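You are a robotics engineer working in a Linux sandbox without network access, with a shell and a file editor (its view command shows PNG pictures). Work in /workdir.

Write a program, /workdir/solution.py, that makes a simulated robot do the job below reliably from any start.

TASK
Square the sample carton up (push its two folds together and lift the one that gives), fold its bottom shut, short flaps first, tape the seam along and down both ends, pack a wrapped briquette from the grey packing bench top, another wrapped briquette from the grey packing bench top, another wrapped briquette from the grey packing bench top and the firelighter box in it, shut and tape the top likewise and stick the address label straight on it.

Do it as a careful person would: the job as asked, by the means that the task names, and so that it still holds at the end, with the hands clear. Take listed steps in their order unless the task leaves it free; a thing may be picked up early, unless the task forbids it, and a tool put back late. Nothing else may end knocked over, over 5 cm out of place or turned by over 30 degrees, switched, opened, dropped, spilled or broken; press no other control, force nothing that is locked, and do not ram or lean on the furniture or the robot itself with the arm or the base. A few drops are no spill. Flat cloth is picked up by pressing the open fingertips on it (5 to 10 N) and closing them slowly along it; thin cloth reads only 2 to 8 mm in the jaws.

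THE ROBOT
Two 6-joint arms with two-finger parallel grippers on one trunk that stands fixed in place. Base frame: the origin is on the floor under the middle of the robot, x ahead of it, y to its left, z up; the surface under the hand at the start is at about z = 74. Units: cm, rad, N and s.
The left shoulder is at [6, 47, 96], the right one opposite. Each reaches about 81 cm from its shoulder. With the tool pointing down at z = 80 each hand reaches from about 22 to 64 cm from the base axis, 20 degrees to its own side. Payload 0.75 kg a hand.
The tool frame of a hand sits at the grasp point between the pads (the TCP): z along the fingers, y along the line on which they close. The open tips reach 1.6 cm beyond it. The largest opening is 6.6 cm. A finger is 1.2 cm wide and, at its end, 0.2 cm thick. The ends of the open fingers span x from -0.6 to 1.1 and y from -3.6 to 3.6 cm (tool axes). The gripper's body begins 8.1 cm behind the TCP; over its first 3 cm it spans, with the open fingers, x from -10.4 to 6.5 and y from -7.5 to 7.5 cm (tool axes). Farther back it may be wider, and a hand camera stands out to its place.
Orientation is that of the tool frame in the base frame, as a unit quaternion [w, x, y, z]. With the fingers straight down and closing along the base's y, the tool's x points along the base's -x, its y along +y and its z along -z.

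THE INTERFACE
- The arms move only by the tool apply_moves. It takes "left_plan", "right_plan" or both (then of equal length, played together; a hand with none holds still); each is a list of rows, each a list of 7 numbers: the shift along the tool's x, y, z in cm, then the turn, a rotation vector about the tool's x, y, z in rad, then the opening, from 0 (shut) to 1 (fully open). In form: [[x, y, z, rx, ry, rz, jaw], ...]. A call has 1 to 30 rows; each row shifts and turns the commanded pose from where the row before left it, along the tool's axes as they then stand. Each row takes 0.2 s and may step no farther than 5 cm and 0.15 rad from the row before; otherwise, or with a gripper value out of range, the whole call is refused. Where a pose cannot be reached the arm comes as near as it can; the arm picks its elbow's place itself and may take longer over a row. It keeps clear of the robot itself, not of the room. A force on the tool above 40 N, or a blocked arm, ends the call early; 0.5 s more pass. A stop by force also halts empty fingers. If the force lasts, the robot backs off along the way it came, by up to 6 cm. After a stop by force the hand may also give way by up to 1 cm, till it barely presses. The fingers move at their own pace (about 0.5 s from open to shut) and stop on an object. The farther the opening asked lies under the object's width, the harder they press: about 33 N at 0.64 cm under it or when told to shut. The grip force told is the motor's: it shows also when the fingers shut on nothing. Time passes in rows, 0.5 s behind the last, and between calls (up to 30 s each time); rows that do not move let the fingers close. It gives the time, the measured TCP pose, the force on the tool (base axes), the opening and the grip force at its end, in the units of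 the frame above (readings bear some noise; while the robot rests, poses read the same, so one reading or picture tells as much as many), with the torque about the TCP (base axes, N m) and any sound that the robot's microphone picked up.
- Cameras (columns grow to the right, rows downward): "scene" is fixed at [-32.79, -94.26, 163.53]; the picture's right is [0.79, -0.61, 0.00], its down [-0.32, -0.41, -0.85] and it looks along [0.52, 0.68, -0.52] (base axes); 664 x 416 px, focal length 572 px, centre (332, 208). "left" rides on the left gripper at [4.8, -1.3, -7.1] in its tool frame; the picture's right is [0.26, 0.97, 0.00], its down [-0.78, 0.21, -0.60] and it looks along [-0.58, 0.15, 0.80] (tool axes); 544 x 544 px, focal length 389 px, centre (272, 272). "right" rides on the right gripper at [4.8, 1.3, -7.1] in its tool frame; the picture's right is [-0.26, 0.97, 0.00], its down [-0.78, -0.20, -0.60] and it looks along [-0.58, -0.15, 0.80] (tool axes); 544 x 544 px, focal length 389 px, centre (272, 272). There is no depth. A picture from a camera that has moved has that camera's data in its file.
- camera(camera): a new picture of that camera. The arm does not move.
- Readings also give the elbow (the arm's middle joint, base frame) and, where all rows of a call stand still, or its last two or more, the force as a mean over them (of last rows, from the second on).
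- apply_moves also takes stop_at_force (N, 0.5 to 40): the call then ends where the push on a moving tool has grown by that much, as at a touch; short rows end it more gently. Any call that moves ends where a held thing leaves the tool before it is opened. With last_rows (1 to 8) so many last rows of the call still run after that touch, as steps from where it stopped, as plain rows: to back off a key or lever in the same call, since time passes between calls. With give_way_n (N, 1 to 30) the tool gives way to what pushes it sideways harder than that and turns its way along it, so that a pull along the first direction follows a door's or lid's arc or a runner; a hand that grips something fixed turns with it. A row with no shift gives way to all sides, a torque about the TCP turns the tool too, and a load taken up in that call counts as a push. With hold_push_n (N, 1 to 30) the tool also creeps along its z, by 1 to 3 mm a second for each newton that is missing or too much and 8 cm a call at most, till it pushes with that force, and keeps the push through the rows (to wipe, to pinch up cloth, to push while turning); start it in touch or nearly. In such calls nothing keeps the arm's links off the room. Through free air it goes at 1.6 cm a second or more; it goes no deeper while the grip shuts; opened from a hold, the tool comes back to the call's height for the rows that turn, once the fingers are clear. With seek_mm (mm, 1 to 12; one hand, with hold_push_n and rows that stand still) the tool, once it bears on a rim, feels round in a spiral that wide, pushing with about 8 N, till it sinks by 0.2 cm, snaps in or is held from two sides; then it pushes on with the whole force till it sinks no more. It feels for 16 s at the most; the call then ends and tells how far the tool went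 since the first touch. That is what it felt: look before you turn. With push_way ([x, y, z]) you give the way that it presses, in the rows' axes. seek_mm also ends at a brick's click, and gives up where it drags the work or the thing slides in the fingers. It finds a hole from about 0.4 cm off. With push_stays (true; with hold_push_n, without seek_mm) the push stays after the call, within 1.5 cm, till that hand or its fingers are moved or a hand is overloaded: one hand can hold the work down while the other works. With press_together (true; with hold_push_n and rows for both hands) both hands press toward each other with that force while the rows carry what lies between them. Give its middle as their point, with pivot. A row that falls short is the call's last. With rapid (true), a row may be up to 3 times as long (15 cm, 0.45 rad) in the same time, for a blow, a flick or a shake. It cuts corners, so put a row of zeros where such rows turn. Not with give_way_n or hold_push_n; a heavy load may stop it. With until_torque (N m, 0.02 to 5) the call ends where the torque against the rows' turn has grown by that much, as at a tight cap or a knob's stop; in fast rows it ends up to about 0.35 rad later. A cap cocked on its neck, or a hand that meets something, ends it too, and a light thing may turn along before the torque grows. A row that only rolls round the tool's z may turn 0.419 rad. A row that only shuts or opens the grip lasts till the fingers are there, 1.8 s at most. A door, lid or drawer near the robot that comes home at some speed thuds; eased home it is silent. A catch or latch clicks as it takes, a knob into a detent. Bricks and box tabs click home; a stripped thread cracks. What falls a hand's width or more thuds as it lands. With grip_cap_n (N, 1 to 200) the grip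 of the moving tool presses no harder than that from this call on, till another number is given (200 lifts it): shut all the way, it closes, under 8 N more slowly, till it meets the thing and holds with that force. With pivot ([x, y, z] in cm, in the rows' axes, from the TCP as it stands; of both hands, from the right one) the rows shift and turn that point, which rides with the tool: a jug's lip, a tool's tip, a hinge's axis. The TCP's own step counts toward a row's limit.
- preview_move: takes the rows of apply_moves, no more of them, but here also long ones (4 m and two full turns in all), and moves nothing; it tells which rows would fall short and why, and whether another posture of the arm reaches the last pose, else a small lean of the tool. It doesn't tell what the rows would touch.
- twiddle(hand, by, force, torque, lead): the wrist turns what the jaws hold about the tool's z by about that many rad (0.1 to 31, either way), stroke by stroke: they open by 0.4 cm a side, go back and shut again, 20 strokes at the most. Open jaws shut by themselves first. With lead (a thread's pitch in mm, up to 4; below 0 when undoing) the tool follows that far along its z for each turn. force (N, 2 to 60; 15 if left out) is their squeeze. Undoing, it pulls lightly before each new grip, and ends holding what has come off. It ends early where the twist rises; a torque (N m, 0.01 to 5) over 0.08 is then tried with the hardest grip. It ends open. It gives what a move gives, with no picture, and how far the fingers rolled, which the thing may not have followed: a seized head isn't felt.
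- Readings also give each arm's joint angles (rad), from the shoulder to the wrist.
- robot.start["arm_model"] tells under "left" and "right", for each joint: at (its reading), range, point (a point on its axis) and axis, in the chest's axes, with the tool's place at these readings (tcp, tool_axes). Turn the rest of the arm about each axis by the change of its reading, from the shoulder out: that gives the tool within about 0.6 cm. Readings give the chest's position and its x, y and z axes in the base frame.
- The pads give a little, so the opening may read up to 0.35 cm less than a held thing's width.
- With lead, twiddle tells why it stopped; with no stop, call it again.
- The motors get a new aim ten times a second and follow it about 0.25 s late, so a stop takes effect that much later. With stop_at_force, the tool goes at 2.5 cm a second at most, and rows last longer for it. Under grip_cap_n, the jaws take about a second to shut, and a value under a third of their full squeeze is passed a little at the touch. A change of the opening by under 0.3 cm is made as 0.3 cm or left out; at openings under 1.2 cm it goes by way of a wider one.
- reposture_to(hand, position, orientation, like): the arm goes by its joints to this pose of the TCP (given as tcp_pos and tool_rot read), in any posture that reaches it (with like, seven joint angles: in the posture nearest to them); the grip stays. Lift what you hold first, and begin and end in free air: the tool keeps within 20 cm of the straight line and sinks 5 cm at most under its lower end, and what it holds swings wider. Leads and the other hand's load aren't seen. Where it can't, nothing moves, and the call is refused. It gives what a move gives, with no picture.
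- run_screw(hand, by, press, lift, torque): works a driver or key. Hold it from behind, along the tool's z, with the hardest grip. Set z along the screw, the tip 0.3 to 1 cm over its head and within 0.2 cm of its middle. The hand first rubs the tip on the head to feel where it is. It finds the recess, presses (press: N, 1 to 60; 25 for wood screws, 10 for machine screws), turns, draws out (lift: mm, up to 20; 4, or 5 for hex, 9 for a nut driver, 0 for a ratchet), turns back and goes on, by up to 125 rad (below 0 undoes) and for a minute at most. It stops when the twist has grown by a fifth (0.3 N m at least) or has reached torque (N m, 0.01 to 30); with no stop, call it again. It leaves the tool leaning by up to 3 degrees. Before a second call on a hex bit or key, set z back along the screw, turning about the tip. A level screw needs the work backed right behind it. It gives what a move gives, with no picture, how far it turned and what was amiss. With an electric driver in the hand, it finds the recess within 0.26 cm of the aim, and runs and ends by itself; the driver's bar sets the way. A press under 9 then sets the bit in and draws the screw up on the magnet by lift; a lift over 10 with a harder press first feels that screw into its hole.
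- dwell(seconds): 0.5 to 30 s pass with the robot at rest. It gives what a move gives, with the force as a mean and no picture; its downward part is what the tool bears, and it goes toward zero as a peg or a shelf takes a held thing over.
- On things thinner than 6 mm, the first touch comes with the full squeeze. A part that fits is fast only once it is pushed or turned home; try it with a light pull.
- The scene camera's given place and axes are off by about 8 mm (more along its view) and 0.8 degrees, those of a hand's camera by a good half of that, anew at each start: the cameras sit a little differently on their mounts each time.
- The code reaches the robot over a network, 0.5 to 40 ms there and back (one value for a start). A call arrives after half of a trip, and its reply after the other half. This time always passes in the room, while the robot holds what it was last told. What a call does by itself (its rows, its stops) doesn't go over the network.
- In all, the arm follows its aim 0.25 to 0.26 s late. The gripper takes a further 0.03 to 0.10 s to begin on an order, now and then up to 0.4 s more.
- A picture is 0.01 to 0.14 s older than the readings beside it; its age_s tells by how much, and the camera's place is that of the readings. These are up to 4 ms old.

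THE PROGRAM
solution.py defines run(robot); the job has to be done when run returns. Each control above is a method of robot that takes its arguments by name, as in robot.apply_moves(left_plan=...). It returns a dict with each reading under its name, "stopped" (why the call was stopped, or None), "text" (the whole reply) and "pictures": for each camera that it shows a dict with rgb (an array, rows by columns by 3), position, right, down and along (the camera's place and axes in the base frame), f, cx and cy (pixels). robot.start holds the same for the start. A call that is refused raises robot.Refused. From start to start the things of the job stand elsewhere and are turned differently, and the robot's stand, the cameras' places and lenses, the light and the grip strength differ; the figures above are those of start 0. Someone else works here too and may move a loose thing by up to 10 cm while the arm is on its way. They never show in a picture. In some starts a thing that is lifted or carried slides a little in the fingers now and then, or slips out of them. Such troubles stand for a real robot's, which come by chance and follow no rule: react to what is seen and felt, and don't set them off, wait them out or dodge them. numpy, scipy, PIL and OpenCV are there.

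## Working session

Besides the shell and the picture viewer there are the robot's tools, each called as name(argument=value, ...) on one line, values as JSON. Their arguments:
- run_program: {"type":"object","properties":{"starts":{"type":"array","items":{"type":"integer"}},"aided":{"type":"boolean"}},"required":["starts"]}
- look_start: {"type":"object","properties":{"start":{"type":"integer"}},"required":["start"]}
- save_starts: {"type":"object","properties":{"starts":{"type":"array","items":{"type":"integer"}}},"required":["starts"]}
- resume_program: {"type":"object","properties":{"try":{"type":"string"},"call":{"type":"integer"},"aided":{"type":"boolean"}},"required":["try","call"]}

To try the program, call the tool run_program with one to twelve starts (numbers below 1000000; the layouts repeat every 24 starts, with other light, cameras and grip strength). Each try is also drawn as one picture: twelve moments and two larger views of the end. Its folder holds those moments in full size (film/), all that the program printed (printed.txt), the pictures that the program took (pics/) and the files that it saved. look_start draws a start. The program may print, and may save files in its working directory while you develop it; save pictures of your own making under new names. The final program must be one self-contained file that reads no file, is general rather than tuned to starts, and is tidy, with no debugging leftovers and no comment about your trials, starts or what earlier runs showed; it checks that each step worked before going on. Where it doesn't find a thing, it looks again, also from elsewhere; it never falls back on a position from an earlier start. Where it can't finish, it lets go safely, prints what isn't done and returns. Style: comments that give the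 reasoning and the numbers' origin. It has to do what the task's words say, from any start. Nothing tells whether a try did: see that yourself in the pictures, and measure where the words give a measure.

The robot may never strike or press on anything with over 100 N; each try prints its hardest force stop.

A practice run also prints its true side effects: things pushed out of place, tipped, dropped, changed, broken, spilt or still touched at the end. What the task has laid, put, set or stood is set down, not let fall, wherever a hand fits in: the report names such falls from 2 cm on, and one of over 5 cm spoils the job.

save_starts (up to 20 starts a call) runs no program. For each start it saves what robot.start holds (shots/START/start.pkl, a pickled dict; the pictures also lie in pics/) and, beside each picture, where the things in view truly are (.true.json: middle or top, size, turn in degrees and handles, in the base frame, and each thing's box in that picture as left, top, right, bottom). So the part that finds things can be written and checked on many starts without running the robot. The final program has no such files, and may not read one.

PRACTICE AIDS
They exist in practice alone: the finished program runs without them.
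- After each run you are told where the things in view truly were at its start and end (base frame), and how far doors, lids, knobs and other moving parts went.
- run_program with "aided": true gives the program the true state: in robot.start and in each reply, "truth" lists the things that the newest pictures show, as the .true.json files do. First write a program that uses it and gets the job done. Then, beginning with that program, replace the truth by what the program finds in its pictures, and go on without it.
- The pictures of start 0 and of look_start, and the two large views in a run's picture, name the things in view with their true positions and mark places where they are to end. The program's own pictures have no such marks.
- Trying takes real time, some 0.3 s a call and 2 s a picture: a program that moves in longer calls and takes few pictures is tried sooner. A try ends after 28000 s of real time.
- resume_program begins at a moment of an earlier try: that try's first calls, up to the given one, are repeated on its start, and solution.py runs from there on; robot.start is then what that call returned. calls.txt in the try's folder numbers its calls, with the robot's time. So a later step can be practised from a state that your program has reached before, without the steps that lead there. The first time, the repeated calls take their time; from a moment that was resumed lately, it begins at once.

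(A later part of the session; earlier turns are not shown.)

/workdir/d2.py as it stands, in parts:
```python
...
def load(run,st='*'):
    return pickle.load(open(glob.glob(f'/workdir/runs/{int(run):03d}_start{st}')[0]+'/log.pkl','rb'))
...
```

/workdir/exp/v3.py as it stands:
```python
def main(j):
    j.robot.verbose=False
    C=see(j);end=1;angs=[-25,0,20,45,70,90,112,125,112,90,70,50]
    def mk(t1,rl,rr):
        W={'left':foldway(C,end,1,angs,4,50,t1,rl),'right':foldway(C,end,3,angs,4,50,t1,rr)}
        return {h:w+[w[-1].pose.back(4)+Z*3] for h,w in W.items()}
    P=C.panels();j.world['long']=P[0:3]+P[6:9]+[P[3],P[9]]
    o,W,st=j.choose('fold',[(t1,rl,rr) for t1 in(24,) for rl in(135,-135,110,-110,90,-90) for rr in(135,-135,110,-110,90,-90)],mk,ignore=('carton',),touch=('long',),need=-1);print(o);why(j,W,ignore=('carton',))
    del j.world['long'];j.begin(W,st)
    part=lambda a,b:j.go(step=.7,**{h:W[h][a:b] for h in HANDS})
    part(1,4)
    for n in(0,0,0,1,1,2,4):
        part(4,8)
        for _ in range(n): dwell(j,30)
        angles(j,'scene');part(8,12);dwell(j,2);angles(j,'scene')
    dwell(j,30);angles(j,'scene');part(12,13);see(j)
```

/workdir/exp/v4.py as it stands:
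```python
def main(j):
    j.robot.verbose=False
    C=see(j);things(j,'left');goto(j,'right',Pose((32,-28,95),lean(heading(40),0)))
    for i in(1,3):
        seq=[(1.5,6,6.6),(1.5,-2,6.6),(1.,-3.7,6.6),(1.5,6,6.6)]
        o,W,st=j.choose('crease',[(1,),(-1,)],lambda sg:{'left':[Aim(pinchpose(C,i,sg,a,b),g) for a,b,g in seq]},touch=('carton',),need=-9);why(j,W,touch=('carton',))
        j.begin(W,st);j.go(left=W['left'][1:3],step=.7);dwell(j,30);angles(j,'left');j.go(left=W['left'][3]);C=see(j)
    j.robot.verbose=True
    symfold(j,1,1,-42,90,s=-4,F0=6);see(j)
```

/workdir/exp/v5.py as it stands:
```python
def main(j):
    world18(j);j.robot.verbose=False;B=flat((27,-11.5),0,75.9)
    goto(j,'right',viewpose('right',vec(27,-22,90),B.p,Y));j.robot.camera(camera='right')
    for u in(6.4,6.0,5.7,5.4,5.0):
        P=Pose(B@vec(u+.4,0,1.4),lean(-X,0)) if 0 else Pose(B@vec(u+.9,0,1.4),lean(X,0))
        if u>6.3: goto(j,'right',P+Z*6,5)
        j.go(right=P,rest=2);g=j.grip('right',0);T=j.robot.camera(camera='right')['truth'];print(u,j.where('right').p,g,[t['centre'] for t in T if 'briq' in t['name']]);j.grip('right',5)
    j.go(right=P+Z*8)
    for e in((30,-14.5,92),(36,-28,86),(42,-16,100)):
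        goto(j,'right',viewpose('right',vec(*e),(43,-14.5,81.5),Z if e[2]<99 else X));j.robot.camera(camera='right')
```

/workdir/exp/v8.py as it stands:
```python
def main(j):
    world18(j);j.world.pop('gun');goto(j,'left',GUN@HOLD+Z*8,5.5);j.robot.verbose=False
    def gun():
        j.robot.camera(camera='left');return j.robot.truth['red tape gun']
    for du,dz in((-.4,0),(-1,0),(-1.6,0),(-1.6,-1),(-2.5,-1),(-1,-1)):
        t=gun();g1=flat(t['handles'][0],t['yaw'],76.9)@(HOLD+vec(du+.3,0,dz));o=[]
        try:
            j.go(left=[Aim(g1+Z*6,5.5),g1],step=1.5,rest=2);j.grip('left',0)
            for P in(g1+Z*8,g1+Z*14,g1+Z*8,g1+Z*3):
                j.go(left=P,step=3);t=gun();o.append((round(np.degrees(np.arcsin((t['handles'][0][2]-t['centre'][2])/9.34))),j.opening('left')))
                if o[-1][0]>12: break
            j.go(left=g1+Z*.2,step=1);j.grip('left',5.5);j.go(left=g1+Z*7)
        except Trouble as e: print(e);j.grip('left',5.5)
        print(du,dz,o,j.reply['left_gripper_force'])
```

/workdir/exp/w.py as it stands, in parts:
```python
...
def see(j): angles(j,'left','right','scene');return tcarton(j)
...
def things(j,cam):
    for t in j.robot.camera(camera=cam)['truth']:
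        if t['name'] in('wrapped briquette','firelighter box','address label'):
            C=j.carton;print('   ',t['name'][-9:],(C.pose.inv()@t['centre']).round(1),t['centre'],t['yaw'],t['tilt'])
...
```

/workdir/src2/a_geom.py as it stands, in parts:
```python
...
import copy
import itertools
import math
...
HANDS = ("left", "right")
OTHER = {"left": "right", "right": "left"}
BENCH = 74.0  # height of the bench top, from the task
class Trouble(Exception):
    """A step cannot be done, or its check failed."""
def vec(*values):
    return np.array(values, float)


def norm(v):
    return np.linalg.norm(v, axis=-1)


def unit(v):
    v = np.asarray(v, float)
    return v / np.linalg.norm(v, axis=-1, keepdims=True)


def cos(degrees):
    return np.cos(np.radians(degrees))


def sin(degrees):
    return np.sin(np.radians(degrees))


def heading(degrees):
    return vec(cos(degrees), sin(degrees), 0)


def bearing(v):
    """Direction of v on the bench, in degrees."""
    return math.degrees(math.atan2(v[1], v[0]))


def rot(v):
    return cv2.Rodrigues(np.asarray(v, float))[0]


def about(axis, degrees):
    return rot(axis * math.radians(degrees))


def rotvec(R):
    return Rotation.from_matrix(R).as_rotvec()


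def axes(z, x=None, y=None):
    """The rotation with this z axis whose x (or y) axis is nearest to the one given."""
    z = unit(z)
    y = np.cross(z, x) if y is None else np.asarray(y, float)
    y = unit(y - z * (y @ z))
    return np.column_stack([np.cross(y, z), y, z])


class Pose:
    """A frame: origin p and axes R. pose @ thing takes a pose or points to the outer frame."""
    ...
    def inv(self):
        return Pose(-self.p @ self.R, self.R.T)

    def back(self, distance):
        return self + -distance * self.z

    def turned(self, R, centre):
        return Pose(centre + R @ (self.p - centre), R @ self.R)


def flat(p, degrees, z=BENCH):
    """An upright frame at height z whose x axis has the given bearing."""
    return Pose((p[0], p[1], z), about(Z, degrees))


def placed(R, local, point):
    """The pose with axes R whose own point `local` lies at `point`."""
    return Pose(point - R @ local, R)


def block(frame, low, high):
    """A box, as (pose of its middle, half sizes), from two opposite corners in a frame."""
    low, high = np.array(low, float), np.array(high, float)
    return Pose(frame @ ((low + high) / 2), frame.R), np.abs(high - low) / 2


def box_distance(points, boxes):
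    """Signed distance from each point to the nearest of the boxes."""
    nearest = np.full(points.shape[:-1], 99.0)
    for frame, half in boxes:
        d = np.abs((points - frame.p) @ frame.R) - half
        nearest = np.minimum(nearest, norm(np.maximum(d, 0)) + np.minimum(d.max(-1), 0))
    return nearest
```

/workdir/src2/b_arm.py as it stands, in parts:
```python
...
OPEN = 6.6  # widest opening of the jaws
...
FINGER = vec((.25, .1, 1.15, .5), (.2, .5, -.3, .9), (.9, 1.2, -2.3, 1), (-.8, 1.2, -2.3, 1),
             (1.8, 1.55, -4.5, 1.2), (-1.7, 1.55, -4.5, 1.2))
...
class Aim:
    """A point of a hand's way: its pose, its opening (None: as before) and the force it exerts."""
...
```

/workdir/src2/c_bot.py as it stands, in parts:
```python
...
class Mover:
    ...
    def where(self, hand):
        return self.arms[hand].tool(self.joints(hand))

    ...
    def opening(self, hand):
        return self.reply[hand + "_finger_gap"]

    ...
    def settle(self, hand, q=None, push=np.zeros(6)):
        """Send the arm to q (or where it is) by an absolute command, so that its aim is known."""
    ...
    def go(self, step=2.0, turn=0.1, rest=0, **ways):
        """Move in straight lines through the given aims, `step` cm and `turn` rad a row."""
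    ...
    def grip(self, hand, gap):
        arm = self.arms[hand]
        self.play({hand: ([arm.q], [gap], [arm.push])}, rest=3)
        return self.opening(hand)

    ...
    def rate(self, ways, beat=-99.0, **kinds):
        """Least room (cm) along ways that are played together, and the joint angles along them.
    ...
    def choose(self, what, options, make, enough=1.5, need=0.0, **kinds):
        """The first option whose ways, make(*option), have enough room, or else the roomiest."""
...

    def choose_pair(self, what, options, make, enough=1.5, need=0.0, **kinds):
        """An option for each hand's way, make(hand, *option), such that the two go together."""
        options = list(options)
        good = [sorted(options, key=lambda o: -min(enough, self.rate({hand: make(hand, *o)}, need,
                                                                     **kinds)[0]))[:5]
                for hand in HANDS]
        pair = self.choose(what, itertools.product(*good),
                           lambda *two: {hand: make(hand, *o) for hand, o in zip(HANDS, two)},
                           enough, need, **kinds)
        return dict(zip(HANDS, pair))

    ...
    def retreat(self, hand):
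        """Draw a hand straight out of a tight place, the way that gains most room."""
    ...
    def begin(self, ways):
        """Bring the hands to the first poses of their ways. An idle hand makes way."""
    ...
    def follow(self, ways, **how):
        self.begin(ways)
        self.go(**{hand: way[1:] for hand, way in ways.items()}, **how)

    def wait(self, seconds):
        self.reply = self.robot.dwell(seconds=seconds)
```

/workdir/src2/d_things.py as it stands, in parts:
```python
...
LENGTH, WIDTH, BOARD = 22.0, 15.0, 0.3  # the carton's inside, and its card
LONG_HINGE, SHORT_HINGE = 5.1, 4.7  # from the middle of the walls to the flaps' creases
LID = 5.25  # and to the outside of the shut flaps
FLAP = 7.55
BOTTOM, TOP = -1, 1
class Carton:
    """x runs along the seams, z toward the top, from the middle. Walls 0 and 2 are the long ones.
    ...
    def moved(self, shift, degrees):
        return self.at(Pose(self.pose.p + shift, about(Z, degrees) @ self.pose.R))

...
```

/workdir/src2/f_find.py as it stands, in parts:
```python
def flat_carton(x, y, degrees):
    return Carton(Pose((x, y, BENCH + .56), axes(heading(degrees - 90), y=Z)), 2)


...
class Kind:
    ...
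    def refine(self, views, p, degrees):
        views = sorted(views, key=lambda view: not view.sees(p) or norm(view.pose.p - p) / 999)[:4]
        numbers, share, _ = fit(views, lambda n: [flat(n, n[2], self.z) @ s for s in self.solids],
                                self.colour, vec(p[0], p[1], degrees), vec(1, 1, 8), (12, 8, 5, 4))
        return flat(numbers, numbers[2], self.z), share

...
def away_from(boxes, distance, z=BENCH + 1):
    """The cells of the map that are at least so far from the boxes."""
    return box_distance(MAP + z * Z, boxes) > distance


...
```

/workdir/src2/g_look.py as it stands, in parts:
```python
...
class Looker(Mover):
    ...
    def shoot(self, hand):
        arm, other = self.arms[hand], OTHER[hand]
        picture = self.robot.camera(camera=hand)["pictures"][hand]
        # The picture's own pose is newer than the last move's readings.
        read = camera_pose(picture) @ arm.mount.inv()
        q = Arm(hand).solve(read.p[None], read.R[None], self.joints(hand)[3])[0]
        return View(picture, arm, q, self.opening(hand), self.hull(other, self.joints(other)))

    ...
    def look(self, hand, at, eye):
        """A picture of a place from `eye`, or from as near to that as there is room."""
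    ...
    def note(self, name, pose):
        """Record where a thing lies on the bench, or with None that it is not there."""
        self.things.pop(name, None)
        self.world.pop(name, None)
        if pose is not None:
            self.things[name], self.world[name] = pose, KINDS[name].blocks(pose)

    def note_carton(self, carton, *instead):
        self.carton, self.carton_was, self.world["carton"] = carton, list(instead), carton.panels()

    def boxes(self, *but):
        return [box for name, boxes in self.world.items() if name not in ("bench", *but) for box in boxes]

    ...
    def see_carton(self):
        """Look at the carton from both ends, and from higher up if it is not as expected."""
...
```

```bash
cd /workdir && cat d2.py tmp/q.py tmp/lay.py show.py py; ./py tmp/lay.py; ls runs | tail -30
```

```text
import glob,pickle,sys,json
from PIL import Image,ImageDraw
for _f in sorted(glob.glob('/workdir/src2/*.py'))+['/workdir/exp/w.py']: exec(compile(open(_f).read(),_f,'exec'))
def load(run,st='*'):
    return pickle.load(open(glob.glob(f'/workdir/runs/{int(run):03d}_start{st}')[0]+'/log.pkl','rb'))
def sheet(ims,cols,name='a.png',scale=1.,labels=None):
    ims=[cv2.resize(np.ascontiguousarray(i),None,fx=scale,fy=scale,interpolation=cv2.INTER_AREA if scale<1 else cv2.INTER_CUBIC) for i in ims]
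    h=max(i.shape[0] for i in ims);w=max(i.shape[1] for i in ims);S=np.zeros((h*-(-len(ims)//cols),w*cols,3),np.uint8)
    for k,i in enumerate(ims):
        if i.ndim==2: i=np.dstack([i]*3)
        if labels: cv2.putText(i,str(labels[k]),(3,14),0,.5,(0,255,0),1)
        S[k//cols*h:k//cols*h+i.shape[0],k%cols*w:k%cols*w+i.shape[1]]=i
    Image.fromarray(S).save('/workdir/tmp/'+name)
class Fake:
    class Refused(Exception): pass
def jobat(run,call,st='*'):
    L=load(run,st);r=Fake();r.start=[x[2] for x in L['log'] if x[0]<=call][-1]
    j=object.__new__(globals().get('Job',Mover));Mover.__init__(j,r);j.__dict__.update(unplain(L['states'][call]));return j
def mkviews(run,st,j=None,sel=None):
    L=load(run,st);V=[]
    arms=j.arms if j else unplain(L['states'][max(L['states'])])['arms']
    for p in L['pics']:
        h=p['cam']
        if h=='scene' or (sel and not sel(p)): continue
        r=p['read'];q=lambda h:np.delete(r[h+'_joint angles'],2);o=OTHER[h]
        if arms[h].camera is None: arms[h].camera=arms[h].tool(q(h),False).inv()@Pose(p['position'],axes(p['along'],x=p['right']))
        v=View(p,arms[h],q(h),r[h+'_finger_gap'],arms[o].spheres(q(o),r[o+'_finger_gap']));v.truth=p['truth'];v.n=p['n'];v.pic=p;V.append(v)
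    return V
def masked(v):
    im=v.rgb.copy();im[cv2.morphologyEx(v.free,cv2.MORPH_GRADIENT,np.ones((3,3)))>0]=(0,255,0);return np.clip(im,0,255).astype(np.uint8)
def prep(V):
    arms=[[v.arm for v in V if v.arm.hand==h][0] for h in HANDS]
    for a in arms:
        a.mount=a.camera;T=np.hstack([v.tones()[:2,v.free>0][:,::50] for v in V[:6] if v.arm is a]);a.cast=np.median(T[:,T[0]<np.median(T[0])],1)
    return arms
def truths(V):
    T={};B={}
    for v in V:
        for t in v.truth or []:
            if t['name']=='wrapped briquette': B[tuple(t['centre'])]=t
            else: T[t['name'].replace('sample carton ','')]=t
    return T,list(B.values())
def draw(v,solids,im=None,col=(255,0,255)):
    im=masked(v) if im is None else im
    for s in solids: cv2.polylines(im,[cv2.convexHull(np.int32((v.project(s)*8).round()))],True,col,1,cv2.LINE_AA,3)
    return im
def calviews(run,st):
    import os
    f=f'/workdir/tmp/cv{run}_{st}.pkl';V=mkviews(run,st);arms=prep(V)
    for v in V:
        T=Pose(v.pic['position'],axes(v.pic['along'],x=v.pic['right']))@v.arm.mount.inv();v.q=v.arm.solve(T.p[None],T.R[None],v.q[3])[0];v.place()
    if os.path.exists(f):
        A,x=pickle.load(open(f,'rb'))
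        for a,b in zip(arms,unplain(A)): a.__dict__.update(b.__dict__)
        for v in V: v.place();v.mask()
    else:
        x=calibrate(arms,V,find_flat_carton(V[:6]))[0];pickle.dump((plain(arms),x),open(f,'wb'))
    T,B=truths(V);C=truecarton(T);F=flat(x[:2],x[2],0)@flat(C.pose.p,bearing(C.pose.x),0).inv()
    return V,T,B,F,x[:3]
def ortho(V,frame,a,b,res=.1):
    us,vs=np.meshgrid(np.arange(-a,a,res),np.arange(b,-b,-res));P=frame@np.stack([us,vs,us*0],-1)
    def q(v):
        u=v.project(P[::10,::10]).astype(np.float32);return cv2.remap(v.free,u,None,cv2.INTER_NEAREST).mean()+unit(v.pose.p-frame.p)[2]*.7
    v=max(V,key=q);u=v.project(P).astype(np.float32);t=v.tones();t[2]-=np.median(t[2][v.free>0]);t[:2]-=v.arm.cast[:,None,None]
    return cv2.remap(v.rgb,u,None,cv2.INTER_LINEAR).astype(np.uint8),cv2.remap(np.float32(t.transpose(1,2,0).copy()),u,None,cv2.INTER_LINEAR),us,vs
from d2 import *
import time
for st in(24,25,26,27,28,30,31,33,39,44):
    V,T,B,F,x=calviews(62,st);t0=time.time();front,ok,W=find_room(V);W['carton']=flat_carton(*x).panels()
    lf=W['leaflet'][0][0]@vec(-8,0,-15.25);print(st,front,lf[:2],round(bearing(W['leaflet'][0][0].x)),W['room'][0][0].p[1]*2+152,end=' | ')
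    for n,K in(('gun',TAPE_GUN),('label',LABEL),('box',FIRELIGHTERS),(1,BRIQUETTE),(2,BRIQUETTE),(3,BRIQUETTE),(4,BRIQUETTE),(5,FIRELIGHTERS)):
        P=K.find(V,ok&away_from(sum(W.values(),[]),1.5));print('%.2f/%.2f'%K.last,end=' ')
        if P is None or n in(4,5): continue
        W[n]=K.blocks(P);Q=F.inv()@P
        t={'gun':T['red tape gun'],'label':T['address label'],'box':T['firelighter box']}.get(n) or min(B,key=lambda t:norm(Q.p-t['centre']))
        print('(%.1f %.1f %.0f)'%(*((Q.p-t.get('handles',[t['centre']])[0])@Q.R)[:2],(bearing(Q.x)-t['yaw']+45)%90-45),end=' ')
    print('%.1fs'%(time.time()-t0))
import json,glob,pickle,numpy as np
for s in range(24):
    T={};B={}
    for f in glob.glob(f'shots/{s}/pics/*.true.json'):
        J=json.load(open(f));J=J if isinstance(J,list) else J.get('things',J)
        for t in J:
            if t['name']=='wrapped briquette': B[tuple(t['centre'])]=t
            else: T[t['name']]=t
    def f(n):
        t=T.get(n) if isinstance(n,str) else n
        if t is None: return '      -       '
        c=t.get('centre',t.get('top'));return '(%3.0f,%3.0f,%4.0f)'%(c[0],c[1],t.get('yaw',0))
    t=T.get('sample carton inside');c='      -       '
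    if t:
        a=np.radians(t['yaw']);ex=np.array([np.cos(a),np.sin(a)]);ey=np.array([-ex[1],ex[0]]);p=np.array(t['top'][:2])+4.5*ey+7.5*ex;c='(%3.0f,%3.0f,%4.0f)'%(*p,t['yaw'])
    print('%2d'%s,'C',c,'G',f('red tape gun'),'F',f('label feeder'),'Lf',f('carton leaflet'),'Bx',f('firelighter box'),*[f(b) for b in sorted(B.values(),key=lambda t:-t['centre'][1])])
    if s==0: print([(k,v.get('centre',v.get('top')),v.get('size')) for k,v in T.items() if 'bench' in k or 'leaf' in k])
import sys
from dev import *
# show.py run[:start] cam cols scale [call numbers]
a=sys.argv[1].split(':');L=load(int(a[0]),'start'+a[1] if len(a)>1 else '');cams=sys.argv[2];crop=None;sel=sys.argv[5:]
if sel and sel[0].startswith('c='): crop=list(map(int,sel[0][2:].split(',')));sel=sel[1:]
def ok(n): return not sel or any((int(s.split('-')[0])<=n<=int(s.split('-')[-1])) for s in sel)
P=[p for p in L['pics'] if p['cam'][0] in cams and ok(p['n'])]
sheet([p['rgb'] if not crop else p['rgb'][crop[1]:crop[3],crop[0]:crop[2]] for p in P],int(sys.argv[3]),'a.png',float(sys.argv[4]),['%d%s'%(p['n'],p['cam'][0]) for p in P])
#!/bin/bash
PYTHONPATH=/workdir:$PYTHONPATH OMP_NUM_THREADS=1 OPENBLAS_NUM_THREADS=1 exec python3 "$@"
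 0 C ( 41, 38, -61) G       -        F       -        Lf       -        Bx ( 49, -9, 163) ( 33, 14, -12) ( 38,  5,  -2) ( 33, -2,  -4)
[]
 1 C ( 34, 22,-129) G       -        F ( 49, -6, -77) Lf       -        Bx ( 47,-29,-163) ( 33, -4,   9) ( 28,-13,  15) ( 26,-24, -24)
 2 C ( 37, 16,-125) G       -        F ( 47,-13, -82) Lf       -        Bx ( 49,-28,-171) ( 27, -6,  -9) ( 29,-14,   6) ( 34,-30, -69)
 3 C ( 41, 23, -78) G       -        F ( 49, -9, -53) Lf       -        Bx ( 40,-24,-141) ( 26, -3, -23) ( 30,-14, -15) ( 28,-25,-136)
 4 C ( 36, 19,-119) G       -        F ( 47,-11, -96) Lf       -        Bx ( 53,-23,  -9) ( 31,-14,-124) ( 31,-29,  -1) ( 29,-36,  19)
 5 C ( 33, 22, -77) G       -        F ( 48, -8,-107) Lf ( 68, 14, -87) Bx ( 43,-22,   2) ( 27, -2,  12) ( 31,-18,  -5) ( 41,-34,-116)
 6 C ( 32, 14, -53) G       -        F ( 49,-19,-103) Lf ( 71,  3, -91) Bx ( 38,-38, 110) ( 27, -8, -23) ( 26,-18,  23) ( 35,-29, 175)
 7 C ( 54, 33, -73) G       -        F ( 58,  8, -76) Lf       -        Bx ( 40,-16,  70) ( 34, 16, -38) ( 34,  7,   5) ( 42, -4,  -4)
 8 C ( 43, 19, -90) G       -        F ( 45,-10,-108) Lf       -        Bx ( 38,-23,   3) ( 27, -4, -11) ( 30,-14,  30) ( 33,-32,  -8)
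 9 C ( 29, 25, -71) G       -        F ( 48,  5, -70) Lf       -        Bx ( 54,-10, 106) ( 34,  1,-118) ( 28,-13,   0) ( 28,-23,  48)
10 C ( 34, 14, -90) G       -        F ( 47,-14, -90) Lf       -        Bx ( 49,-30, -29) ( 27,-12,   0) ( 27,-19,   2) ( 37,-29,  75)
11 C ( 34, 24, -90) G ( 36, 57,  10) F ( 47, -4, -90) Lf ( 69, 24, -90) Bx ( 52,-16,  -2) ( 27, -2,   0) ( 27, -9,   2) ( 45,-26,   3)
12 C ( 37, 20,-127) G       -        F ( 45, -7, -74) Lf       -        Bx ( 50,-21, -63) ( 26, -3,  18) ( 29,-13,  -8) ( 29,-25, -16)
13 C ( 34, 19, -90) G       -        F ( 47,-10, -90) Lf       -        Bx ( 40,-24, -35) ( 27, -6,   0) ( 27,-14,   2) ( 27,-21,   4)
14 C ( 34, 19, -90) G       -        F       -        Lf       -        Bx ( 48,-29, -64) ( 27, -6,   0) ( 27,-14,   2) ( 27,-21,   4)
15 C ( 34, 29, -90) G       -        F ( 47,  0, -90) Lf       -        Bx ( 47,-19, 122) ( 36, -1,  89) ( 27, -4,   2) ( 33,-12, 172)
16 C ( 38, 25, -93) G       -        F       -        Lf       -        Bx ( 51,-24,  -6) ( 27,  1,   0) ( 31, -8,  29) ( 28,-19,   4)
17 C ( 38, 21, -81) G       -        F ( 48, -6, -94) Lf       -        Bx ( 44,-32, -60) ( 32, -4,   6) ( 29,-17, -23) ( 43,-19, 153)
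18 C ( 34, 14, -90) G       -        F ( 47,-14, -90) Lf       -        Bx ( 46,-27, 174) ( 27,-12,   0) ( 27,-19,   2) ( 27,-26,   4)
19 C ( 35, 15,-109) G       -        F ( 48, -9, -72) Lf       -        Bx ( 53,-23,  28) ( 28, -7,   3) ( 26,-18, -12) ( 38,-26, 114)
20 C ( 31, 22,-116) G       -        F       -        Lf ( 63, 20, -90) Bx ( 50,-28,  41) ( 27, -5,-161) ( 34,-14, -13) ( 26,-22,  -3)
21 C ( 38, 37, -95) G       -        F       -        Lf       -        Bx ( 49, -3, -15) ( 34, 15,  20) ( 40,  6, -11) ( 40,-14, -13)
22 C ( 34, 29, -90) G       -        F ( 47,  0, -90) Lf       -        Bx ( 39,-18, -83) ( 27,  4,   0) ( 27, -4,   2) ( 27,-11,   4)
23 C ( 34, 24, -90) G       -        F ( 47, -4, -90) Lf ( 69, 24, -90) Bx ( 44,-24, 160) ( 27, -2,   0) ( 32, -9,-177) ( 27,-16,   4)
042_start18
043_start18
044_start18
045_start18
046_start18
047_start18
048_start18
049_start18
050_start18
051_start18
052_start18
053_start18
054_start18
055_start18
056_start18
057_start18
058_start18
059_start18
060_start18
061_start18
062_start24
062_start25
062_start26
062_start27
062_start28
062_start30
062_start31
062_start33
062_start39
062_start44
```

View /workdir/start0/pics/000_scene.png

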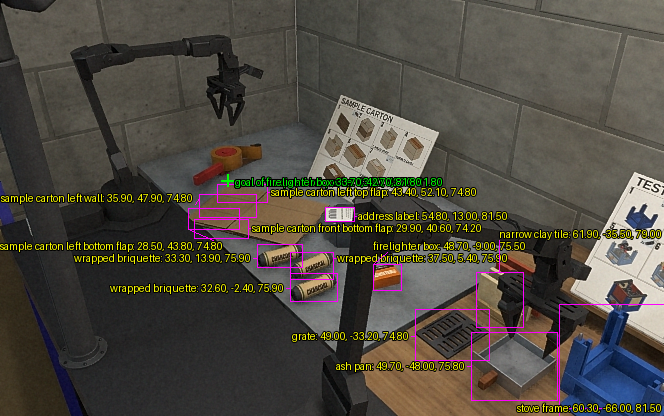

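```bash
cd /workdir && ls runs/061_start18 runs/061_start18/film runs/062_start24; tail -30 runs/061_start18/printed.txt; ./py - <<'E'
from d2 import *
L=load(62,24)
T={}
for p in L['pics']:
    for t in p['truth']: T[t['name']]=t
for k,t in T.items(): print({a:b for a,b in t.items() if a!='box'})
print(L['log'][-1])
E
```

```text
runs/061_start18:
calls.txt
film
film.png
log.pkl
pics
printed.txt
solution.py

runs/061_start18/film:
00_1333s.png
01_1333s.png
02_1359s.png
03_1359s.png
04_1359s.png
05_1359s.png
06_1359s.png
07_1379s.png
08_1379s.png
09_1379s.png
10_1379s.png
11_1379s.png

runs/062_start24:
calls.txt
film
film.png
log.pkl
pics
printed.txt
solution.py
   #631 wall 89.8 bt=90 ft=90 rt=90 ([42.6, 14.9, 79.2], -130.0, 90)
   carton [36.69 19.79 79.2 ] x 50.1 z [0. 0. 1.] 89.8 [90. 90. 90. 90.] [90. 90. 90. 90.]
   #635 [ 1.1 -0.2 13.4] 0 34 [89.7, 95.5] 
#636 r [33.6 16.5 91.5] d [0.1 0.1 0.4] r0.5 F [0. 1. 2.] g 0.0  
   #637 [ 1.3 -0.4  9.7] 0 35 [85.9, 91.8] 
#638 r [33.5 16.3 90. ] d [0.2 0.1 0.6] r0.6 F [1. 0. 2.] g 0.0  
   #639 [ 1.1 -0.5  8.3] 0 35 [84.6, 90.5] 
#640 r [33.  15.7 88.6] d [0.1 0.2 0.5] r0.3 F [-1. -0.  1.] g 0.0  
   #641 [ 0.8 -0.4  7.5] 0 24 [84.5, 88.9] 
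#642 r [32.7 15.4 87.1] d [0.  0.2 0.5] r0.5 F [ 0. -0.  1.] g 0.0  
   #643 [ 0.4 -0.3  6.7] 0 15 [84.5, 87.4] 
#644 r [32.6 15.3 86.2] d [0.2 0.2 0.5] r0.8 F [-2. -5.  2.] g 0.0  
   #645 [ 0.3 -0.4  6.3] 0 3 [84.5, 86.5] 
#646 r [32.6 15.3 86.5] d [0.2 0.1 0.1] r0.2 F [ 0.  2. -2.] g 1.2  
   #647 [ 0.1 -0.4  6. ] 0 3 [84.5, 85.9] 
#648 r [31.7 14.3 86.5] d [-0.   0.1 -0.4] r0.6 F [ 2.  5. -3.] g 1.2  
   #649 [ 0.  -0.5  5.3] 0 1 [84.5, 84.6] 
#650 r [30.8 13.1 86.5] d [-0.1  0.1 -0.5] r0.6 F [ 1.  4. -3.] g 1.2  
   #651 [ 0.  -0.5  5.3] 0 1 [84.5, 84.6] 
#652 r [29.2 11.2 86.5] d [-0.   0.  -0.5] r0.5 F [ 2.  4. -2.] g 1.2  
   #653 [ 0.  -0.5  5.3] 0 1 [84.5, 84.6] 
   #654 [ 0.  -0.5  5.3] 0 1 [84.5, 84.6] 
   #655 [ 0.  -0.5  5.3] 0 1 [84.5, 84.6] 
{'name': 'sample carton', 'centre': [37.6, 44.9, 74.2], 'size': [22.0, 10.1, 0.4], 'yaw': -61.0, 'tilt': 0, 'foot_top_z': [74.0, 74.3]}
{'name': 'wrapped briquette', 'centre': [37.5, 5.4, 75.9], 'size': [12.0, 3.8, 3.8], 'yaw': -2.0, 'tilt': 0, 'foot_top_z': [74.0, 77.8]}
{'name': 'sample carton inside', 'top': [33.7, 42.7, 81.8], 'size': [20.8, 13.8], 'yaw': -61.0}
{'name': 'firelighter box', 'centre': [48.7, -9.0, 75.5], 'size': [9.0, 5.0, 3.0], 'yaw': 163.0, 'tilt': 0, 'foot_top_z': [74.0, 77.0]}
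{'name': 'address label', 'centre': [54.8, 13.0, 81.5], 'size': [7.6, 11.4, 0.0], 'yaw': -128.0, 'tilt': 0, 'foot_top_z': [81.4, 81.6]}
{'name': 'sample carton left bottom flap', 'centre': [28.5, 43.8, 74.8], 'handles': [[27.1, 40.3, 74.9]], 'moves': 'turns', 'axis': [0.48, -0.87, 0.03], 'pivot': [31.8, 45.7, 74.8], 'now': 0.0, 'shut_open': [90.0, 0.0]}
{'name': 'sample carton front bottom flap', 'centre': [29.9, 40.6, 74.2], 'handles': [[25.5, 42.2, 74.2]], 'moves': 'turns', 'axis': [-0.48, 0.87, 0.0], 'pivot': [33.2, 42.4, 74.2], 'now': 0.0, 'shut_open': [90.0, 0.0]}
{'name': 'sample carton left wall', 'centre': [35.9, 47.9, 74.8], 'moves': 'turns', 'axis': [-0.87, -0.48, 0.0], 'pivot': [39.6, 41.4, 74.9], 'now': 2.0, 'shut_open': [90.0, 0.0]}
{'name': 'sample carton back bottom flap', 'centre': [37.1, 27.4, 75.1], 'handles': [[36.2, 22.9, 75.1]], 'moves': 'turns', 'axis': [0.48, -0.87, 0.0], 'pivot': [40.5, 29.3, 75.1], 'now': 0.0, 'shut_open': [90.0, 0.0]}
{'name': 'sample carton back wall', 'centre': [44.9, 31.8, 75.1], 'moves': 'turns', 'axis': [-0.87, -0.48, 0.0], 'pivot': [50.2, 22.1, 74.9], 'now': 178.0, 'shut_open': [90.0, 0.0]}
{'name': 'sample carton left top flap', 'centre': [43.4, 52.1, 74.8], 'handles': [[46.0, 53.5, 74.8]], 'moves': 'turns', 'axis': [-0.48, 0.87, -0.03], 'pivot': [40.0, 50.2, 74.8], 'now': 0.0, 'shut_open': [90.0, 0.0]}
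{'name': 'sample carton front top flap', 'centre': [45.4, 49.2, 74.2], 'handles': [[48.0, 50.6, 74.2]], 'moves': 'turns', 'axis': [0.48, -0.87, 0.0], 'pivot': [42.1, 47.3, 74.2], 'now': 0.0, 'shut_open': [90.0, 0.0]}
{'name': 'sample carton back top flap', 'centre': [52.7, 36.1, 75.1], 'handles': [[55.3, 37.5, 75.1]], 'moves': 'turns', 'axis': [-0.48, 0.87, 0.0], 'pivot': [49.3, 34.2, 75.1], 'now': 0.0, 'shut_open': [90.0, 0.0]}
{'name': 'label feeder', 'centre': [56.8, 11.4, 77.7], 'size': [12.0, 11.8, 7.5], 'yaw': -128.0, 'tilt': 0, 'foot_top_z': [74.0, 81.5]}
{'name': 'grate', 'centre': [49.0, -33.2, 74.8], 'size': [13.7, 10.1, 1.7], 'yaw': 0.0, 'tilt': 0, 'foot_top_z': [74.0, 75.7]}
{'name': 'ash pan', 'centre': [49.7, -48.0, 75.8], 'size': [12.4, 17.7, 3.6], 'yaw': -90.0, 'tilt': 0, 'foot_top_z': [74.0, 77.6]}
{'name': 'narrow clay tile', 'centre': [65.3, -35.5, 79.0], 'size': [12.0, 1.2, 8.5], 'yaw': -90.0, 'tilt': 0, 'foot_top_z': [74.8, 83.3]}
{'name': 'red tape gun', 'centre': [47.0, 72.0, 76.9], 'size': [30.7, 12.5, 5.8], 'yaw': 21.0, 'tilt': 0, 'foot_top_z': [74.0, 79.8], 'handles': [[38.9, 67.0, 76.9]]}
{'name': 'sample carton right bottom flap', 'centre': [39.2, 24.6, 74.4], 'handles': [[35.4, 25.2, 74.4]], 'moves': 'turns', 'axis': [-0.48, 0.87, -0.03], 'pivot': [42.5, 26.4, 74.4], 'now': -0.0, 'shut_open': [90.0, 0.0]}
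{'name': 'sample carton right wall', 'centre': [46.6, 28.7, 74.4], 'moves': 'turns', 'axis': [-0.87, -0.48, 0.0], 'pivot': [43.0, 35.2, 74.3], 'now': 2.0, 'shut_open': [90.0, 0.0]}
{'name': 'carton leaflet', 'centre': [77.8, 28.5, 87.3], 'size': [42.0, 19.3, 26.5], 'yaw': -87.0, 'tilt': 0, 'foot_top_z': [74.0, 100.5]}
(70, 'apply_moves', {'stopped': None, 't': 134.7, 'left_tcp_pos': [32.17, 54.74, 106.21], 'left_tool_rot': [-0.079, -0.119, 0.986, -0.088], 'left_ft_force': [-0.4, -0.1, 0.3], 'left_wrist_torque': [-0.01, -0.03, 0.04], 'left_finger_gap': 6.6, 'left_gripper_force': 0.1, 'left_joint angles': [-0.38, -0.159, 0.0, 1.761, 0.129, 1.738, -0.134], 'left_elbow': [7.1, 47.41, 126.59], 'right_tcp_pos': [32.31, -42.82, 105.99], 'right_tool_rot': [-0.094, -0.063, 0.992, 0.047], 'right_ft_force': [3.7, -0.6, 1.8], 'right_wrist_torque': [0.06, -0.06, -0.02], 'right_finger_gap': 6.6, 'right_gripper_force': 0.1, 'right_joint angles': [0.086, -0.187, 0.0, 1.792, 0.098, 1.723, -0.037], 'right_elbow': [6.31, -47.01, 126.61], "right joints allow a turn about the tool's z of": [2.967, -2.967], 'chest position': [0.0, 0.02, 95.99], 'chest axes': [[1.0, 0.0, 0.0], [0.0, 1.0, 0.0], [0.0, 0.0, 1.0]]})
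```

```bash
cd /workdir && cat > src2/h_ways.py <<'E'


# ----------------------------------------------------------------------------------------------
# Ways of the hands on the carton. All angles are in degrees.
# ----------------------------------------------------------------------------------------------

BALL = FINGER[0, :3] * vec(1, 0, 1)  # the middle of the shut fingertips' round end
TOE, HEEL = vec(-.3, 0, 1.6), vec(.8, 0, 1.6)  # the tips' edges; the heel is on the camera's side


def lean(toward, degrees):
    """Tool axes with the fingers leaning from straight down, and the camera underneath."""
    return axes(toward * sin(degrees) - Z * cos(degrees), y=np.cross(Z, toward))


def poke(point, toward, degrees, roll, force=(0, 0, 0)):
    """The aim that has the shut fingertips at a point."""
    return Aim(placed(lean(heading(toward), degrees) @ about(Z, roll), BALL, point), 0, force)


def squaring_ways(carton, first_lean):
    """Each hand sets both fingertips against a fold; the right fold is the one that gives.

    The creases keep only a little over half of a bend, so the carton is rocked onto its lower
    crease and pushed on to 156 degrees. Each stage is the skew, then (along, up, lean) for each
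    hand. The fingers taper by 20 degrees, so at that lean their side is upright.
    """
    def rocked(skew, rock, left, right, spare=.2):
        return (skew, (LENGTH * (cos(rock) - .5) + spare, LENGTH * sin(rock) + .2, left),
                (-LENGTH / 2 - WIDTH * cos(skew - rock) - spare, WIDTH * sin(skew - rock) - .7, right))

    fold, up = LENGTH / 2 + WIDTH / 2 * cos(carton.skew), max(WIDTH * sin(carton.skew) - .7, .1)
    stop = (fold + .6, .05, 23)
    stages = [(180, (fold + .9, 5, 23), (-fold - 1.2, up + 5, 0)), (180, stop, (-fold - 1.2, up, 0)),
              (5, stop, (-16.3, .1, 0)), (20, stop, (-14.9, 6, 0)), (36, stop, (-13.9, 9.5, 0)),
              rocked(53, 8, 30, 18), rocked(80, 18, 40, 30), rocked(100, 23, 48, 35),
              rocked(116, 26, 48, 35), rocked(126, 36, 50, 40), rocked(136, 46, 52, 45),
              *[rocked(90 + rock, rock, 52, 48) for rock in (56, 66, 56, 41, 25)],
              rocked(100, 10, 50, 40), rocked(92, 2, 50, 40, 2.5), rocked(98, 8, 50, 40, 4)]
    middle, x = flat(carton.pose.p, 0).p + .35 * Z, carton.pose.x
    return {hand: [Aim(placed(lean(-side * x, max(tilt, first_lean * (side < 0))), TOE,
                              middle + along * x + up * Z), OPEN)
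                   for along, up, tilt in (stage[side] for stage in stages if stage[0] > carton.skew)]
            for hand, side in zip(HANDS, (1, -1))}


def turning_way(carton, goal, degrees, hand, spin_, first, last):
    """One hand's part in lifting the carton between its short walls and rolling it to `goal`.

    The open fingertips press with 10 N, enough for the packed carton's 4.5 N. They stand `spin_`
    round from the walls' level, and rock on the wall from the `first` slope to the `last`, which
    keeps the hand above the bench at both ends.
    """
    side, start, up = 1 if hand == "left" else -1, carton.pose, about(X, spin_) @ Z
    rest, outline = rotvec(goal.R @ (start.R @ about(X, degrees)).T), carton.at(Pose()).points()

    def hold(pose, t, out=0.0, force=0):
        slope = first + (last - first) * t
        R = axes(-side * X * cos(slope) - up * sin(slope), x=-up)
        on_wall = placed(R, TOE if slope > 0 else HEEL, side * (LENGTH / 2 + BOARD + out) * X)
        return Aim(pose @ on_wall, OPEN, -side * force * pose.x)

    way = [hold(start, 0, 2.5), hold(start, 0), hold(start, 0, force=10)]
    for t in np.linspace(0, 1, max(abs(degrees) // 15, 2) + 1):
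        pose = Pose(start.p + (goal.p - start.p) * t, rot(rest * t) @ start.R @ about(X, degrees * t))
        lift = BENCH + 1.7 - (pose @ outline)[:, 2].min()
        if abs(degrees) > 90:  # the gripper's mount swings through underneath
            lift = max(lift, BENCH + 14 * min(1, 1.5 - t) - pose.p[2])
        way.append(hold(pose + lift * Z, t, force=10))
    return way + [hold(goal, 1, force=10), hold(goal, 1), hold(goal, 1, 2.5)]


def short_flap_way(carton, i, roll):
    """Push a short flap in, halfway up, till it dips by 35 degrees, and follow it back."""
    inward = bearing(carton.wall(i)[0].y)
    way = [poke(carton.flap(carton.up, i, a) @ (0, -.8, 4), inward, 50 - max(a, 0) / 5.2, roll)
           for a in (-25, 0, 20, 45, 70, 90, 112, 125, 112, 90, 70, 50)]
    return way + [way[-1].pose.back(4) + 3 * Z]


def crease_way(carton, i, way_round, stages):
    """The jaws astride a short wall, the inner one on its flap. Stages: (inward, up, opening).

    Leaning by 11 degrees lifts the gripper's mount over the long flap.
    """
    frame = carton.wall(i)[0]
    R = axes(-Z, y=way_round * frame.y) @ about(Y, -11)
    crease = frame.p + SHORT_HINGE * Z - 1.6 * unit(R[:, 0] * vec(1, 1, 0))
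    return [Aim(placed(R, (TOE + HEEL) / 2, crease + inward * frame.y + up * Z), gap)
            for inward, up, gap in stages]


def hook(carton, i, way, degrees, slant, roll, force=0):
    """The shut fingers lie over a long flap's edge to draw it in (way 1) or out (-1).

    They meet an upright flap with their slope, so that part of the force goes down into the bench
    and the light carton does not slide. `slant` turns them in that slope's plane.
    """
    ahead, bent = way * carton.wall(i)[0].y, way * degrees
    slope = np.clip(bent + 40, 0, 38 if way > 0 else 25)
    tilt, between = slope - (24 if roll % 180 else 20), max(slope - bent, 0)  # the fingers' tapers
    R = about(ahead * cos(slope) - Z * sin(slope), slant) @ lean(-ahead, tilt) @ about(Z, roll)
    flap = carton.flap(carton.up, i, degrees)
    off = .65 + (FLAP - 5.8) * math.tan(math.radians(min(between, 45)))
    point = flap @ (0, -BOARD / 2 - way * off, 5.8) - 5.5 * carton.pose.x  # where both hands reach
    return Aim(placed(R, BALL, point), 0, force * (way * flap.y * cos(between) - flap.z * sin(between)))


def hook_way(carton, i, goal, slant, roll):
    now, way = carton.flaps[carton.up][i], np.sign(goal)
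    aims = [hook(carton, i, way, a, slant, roll) for a in (now - 18 * way, *np.linspace(now, goal, 9))]
    return [Aim(aims[0].pose + 4 * Z, 0), *aims, aims[-1].pose + 8 * Z]


# The gun is held across the handle, next to its head, which is as near as the fingers get to its
# weight (3.5 N). The roller's radius is 1.15 cm.
GUN_HOLD = Pose((6, 0, 1), lean(-X, -3))
GUN_ROLLER, GUN_MIDDLE = vec(23.1, -3.7, 0), vec(11.5, 1, 0)
GUN_SPHERES = vec(*[(u, 0, 0, 2.3) for u in (-4, -1, 2)],
                  *[(13.3 + 2.6 * u, 2.4 + 2.6 * v, 0, 3.6) for u, v, _ in RING[::3]],
                  *[(u, v, w, 1.4) for u, v in ((23, -3.6), (21, -1.5), (19.5, -3)) for w in (-1.6, 1.6)])
# The roller's tracks, as (along the seam, above its height on the lid, the gun's tilt ahead, force
# along, force up). Tape sticks from about 5 N on, and takes 1 N to unroll. The leaflet shows it
# 5 cm down each end.
END = LENGTH / 2 + BOARD + 1.15
TACK = ((-1, 4, 25, 0, 0), (-1, 0, 25, 0, 0), (-1, 0, 25, 0, -7), (9, 0, 25, 0, -6),
        (11.3, 0, 30, 0, -4), (12.4, -.2, 45, 0, -3), (13, -1.2, 55, -1, -2), (END, -2.2, 60, -3, 0),
        (END, -4.2, 60, -5, 0), (END, -6.4, 60, -5, 0))
STRIP = ((-13.6, 4, -35, 0, 0), (-13.6, -7.2, -35, 0, 0), (-END, -7.2, -35, 0, 0),
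         (-END, -7.2, -35, 6.5, 0), (-END, -1.7, -35, 6, 1), (-12.6, -1.7, -35, 0, 1),
         (-12.8, .8, -20, 0, 1), (-10.3, .8, 0, 1, 0), (-10.3, 0, 0, 1, 0), (-10.3, 0, 0, 1, -8),
         (-3, 0, 10, 1, -8), (10.5, 0, 10, 1, -8), (10.5, 0, 10, 1, 0), (13.5, .5, 30, 1, 0),
         (13.5, .3, 62, 1, 0), (13.3, -2.2, 64, 0, -1), (END, -2.2, 64, 0, -1),
         (END, -2.2, 64, -6, -1), (END, -7, 64, -6, -1))
AWAY = ((16, -6.7, 45, 0, 0), (18, 6, 45, 0, 0))


def gun_way(lid, in_hand, track):
    """The left hand's way for a track of the roller; in_hand is the gun's pose in the tool frame."""
    way = []
    for along, up, tilt, push, lift in track:
        gun = placed(about(lid.y, tilt) @ axes(lid.y, x=-Z), GUN_ROLLER, lid @ (along, 0, up + 1.15))
        tool = gun @ in_hand.inv()
        aim = Aim(tool, 0, push * lid.x + lift * Z, in_hand @ GUN_ROLLER)
        aim.push += Aim(tool, 0, 3.5 * Z, in_hand @ GUN_MIDDLE).push
        # The pads twist by 3.5 degrees for each N m.
        aim.pose = tool.turned(about(lid.y, .035 * aim.push[3:] @ lid.y), tool.p)
        way.append(aim)
    return way


def nip(label, way_round, along=0.0, up=0.0, slope=20, gap=None):
    """The fingertips above and below a label's pose, 1 cm in from its end."""
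    R = axes(label.x * cos(slope) - Z * sin(slope), y=way_round * Z)
    return Aim(placed(R, (TOE + HEEL) / 2, label @ (along - 4.7, 0, up)), gap)


def peeling_way(label, way_round):
    return [nip(label, way_round, -2.8, 1, gap=3), nip(label, way_round),
            *[nip(label, way_round, *at, gap=0) for at in ((0, 2.5), (-1, 4), (-3, 6), (-5, 9))]]


def laying_way(label, way_round):
    """The label hangs by 34 degrees, so its far end sticks first; the hand swings down round that."""
    return [*[nip(label, way_round, *at, gap=0) for at in
              ((1.7, 10), (1.7, 6.5), (1.5, 5), (.7, 3.5, 22), (.2, 2, 25), (0, 1, 27))],
            *[nip(label, way_round, *at, 27, 1.2) for at in ((0, 1.3), (-5.3, 1.3), (-6, 5))]]
E
cat > src2/i_hand.py <<'E'


# ----------------------------------------------------------------------------------------------
# Picking things up and setting them down
# ----------------------------------------------------------------------------------------------

def holds(*grasps):
    """Tool poses on a briquette or the box, both ways round, from (lean, off its middle, roll)."""
    return [Pose(R=about(X, roll)) @ Pose((side * along, 0, .7), lean(side * X, degrees))
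            for degrees, along, roll in grasps for side in (1, -1)]


# Inside the carton the gripper's mount has to lean out over a long wall.
PACKING_HOLDS = holds((20, 3, 0), (15, 2.5, 0), (20, 2.5, 0), (15, 2, 0))
PLAIN_HOLDS = holds(*[(degrees, 0, roll) for roll in (0, 10, -10) for degrees in (0, 15, 30)])


def grasp_way(pose, hold, gap=OPEN):
    return [Aim(pose @ hold + 7 * Z, gap), pose @ hold]


class Handler(Looker):
    def __init__(self, robot):
        super().__init__(robot)
        self.held = {}  # for each hand that holds a thing: its name, the hold, where it came from

    def burden(self, hand, name=None, hold=None):
        """Count a thing in with a hand's hull, or with no name take it off."""
        spheres = np.zeros((0, 4)) if name is None else KINDS[name].spheres
        centres = (hold or Pose()).inv() @ spheres[:, :3]
        self.arms[hand].load = np.column_stack([centres, spheres[:, 3]])

    def fits(self, hand, name, pose, hold):
        """Whether the hand has room to take a thing at this pose, or to let go of it."""
        ways = {hand: grasp_way(pose, hold)}
        return self.rate(ways, .4, ignore=(name,), poke=("bench",))[0] > .4

    def check_hold(self, hand):
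        name = self.held[hand][0]
        if abs(self.opening(hand) - KINDS[name].width) > .7:
            raise Trouble(f"the {name} is not in the hand")

    def pick(self, hand, name, hold):
        kind, pose = KINDS[name], self.things[name]
        self.begin({hand: grasp_way(pose, hold)})
        self.wait(.5)
        now, share = kind.refine([self.shoot(hand)], pose.p, bearing(pose.x))
        if share < .3 or norm(now.p - pose.p) > 1.5:
            raise Trouble(f"the {name} is no longer where it was")
        self.go(step=1.5, rest=2, **{hand: now @ hold})
        self.held[hand] = name, hold, now
        self.grip(hand, 0)
        self.check_hold(hand)
        self.note(name, None)
        self.burden(hand, name, hold)
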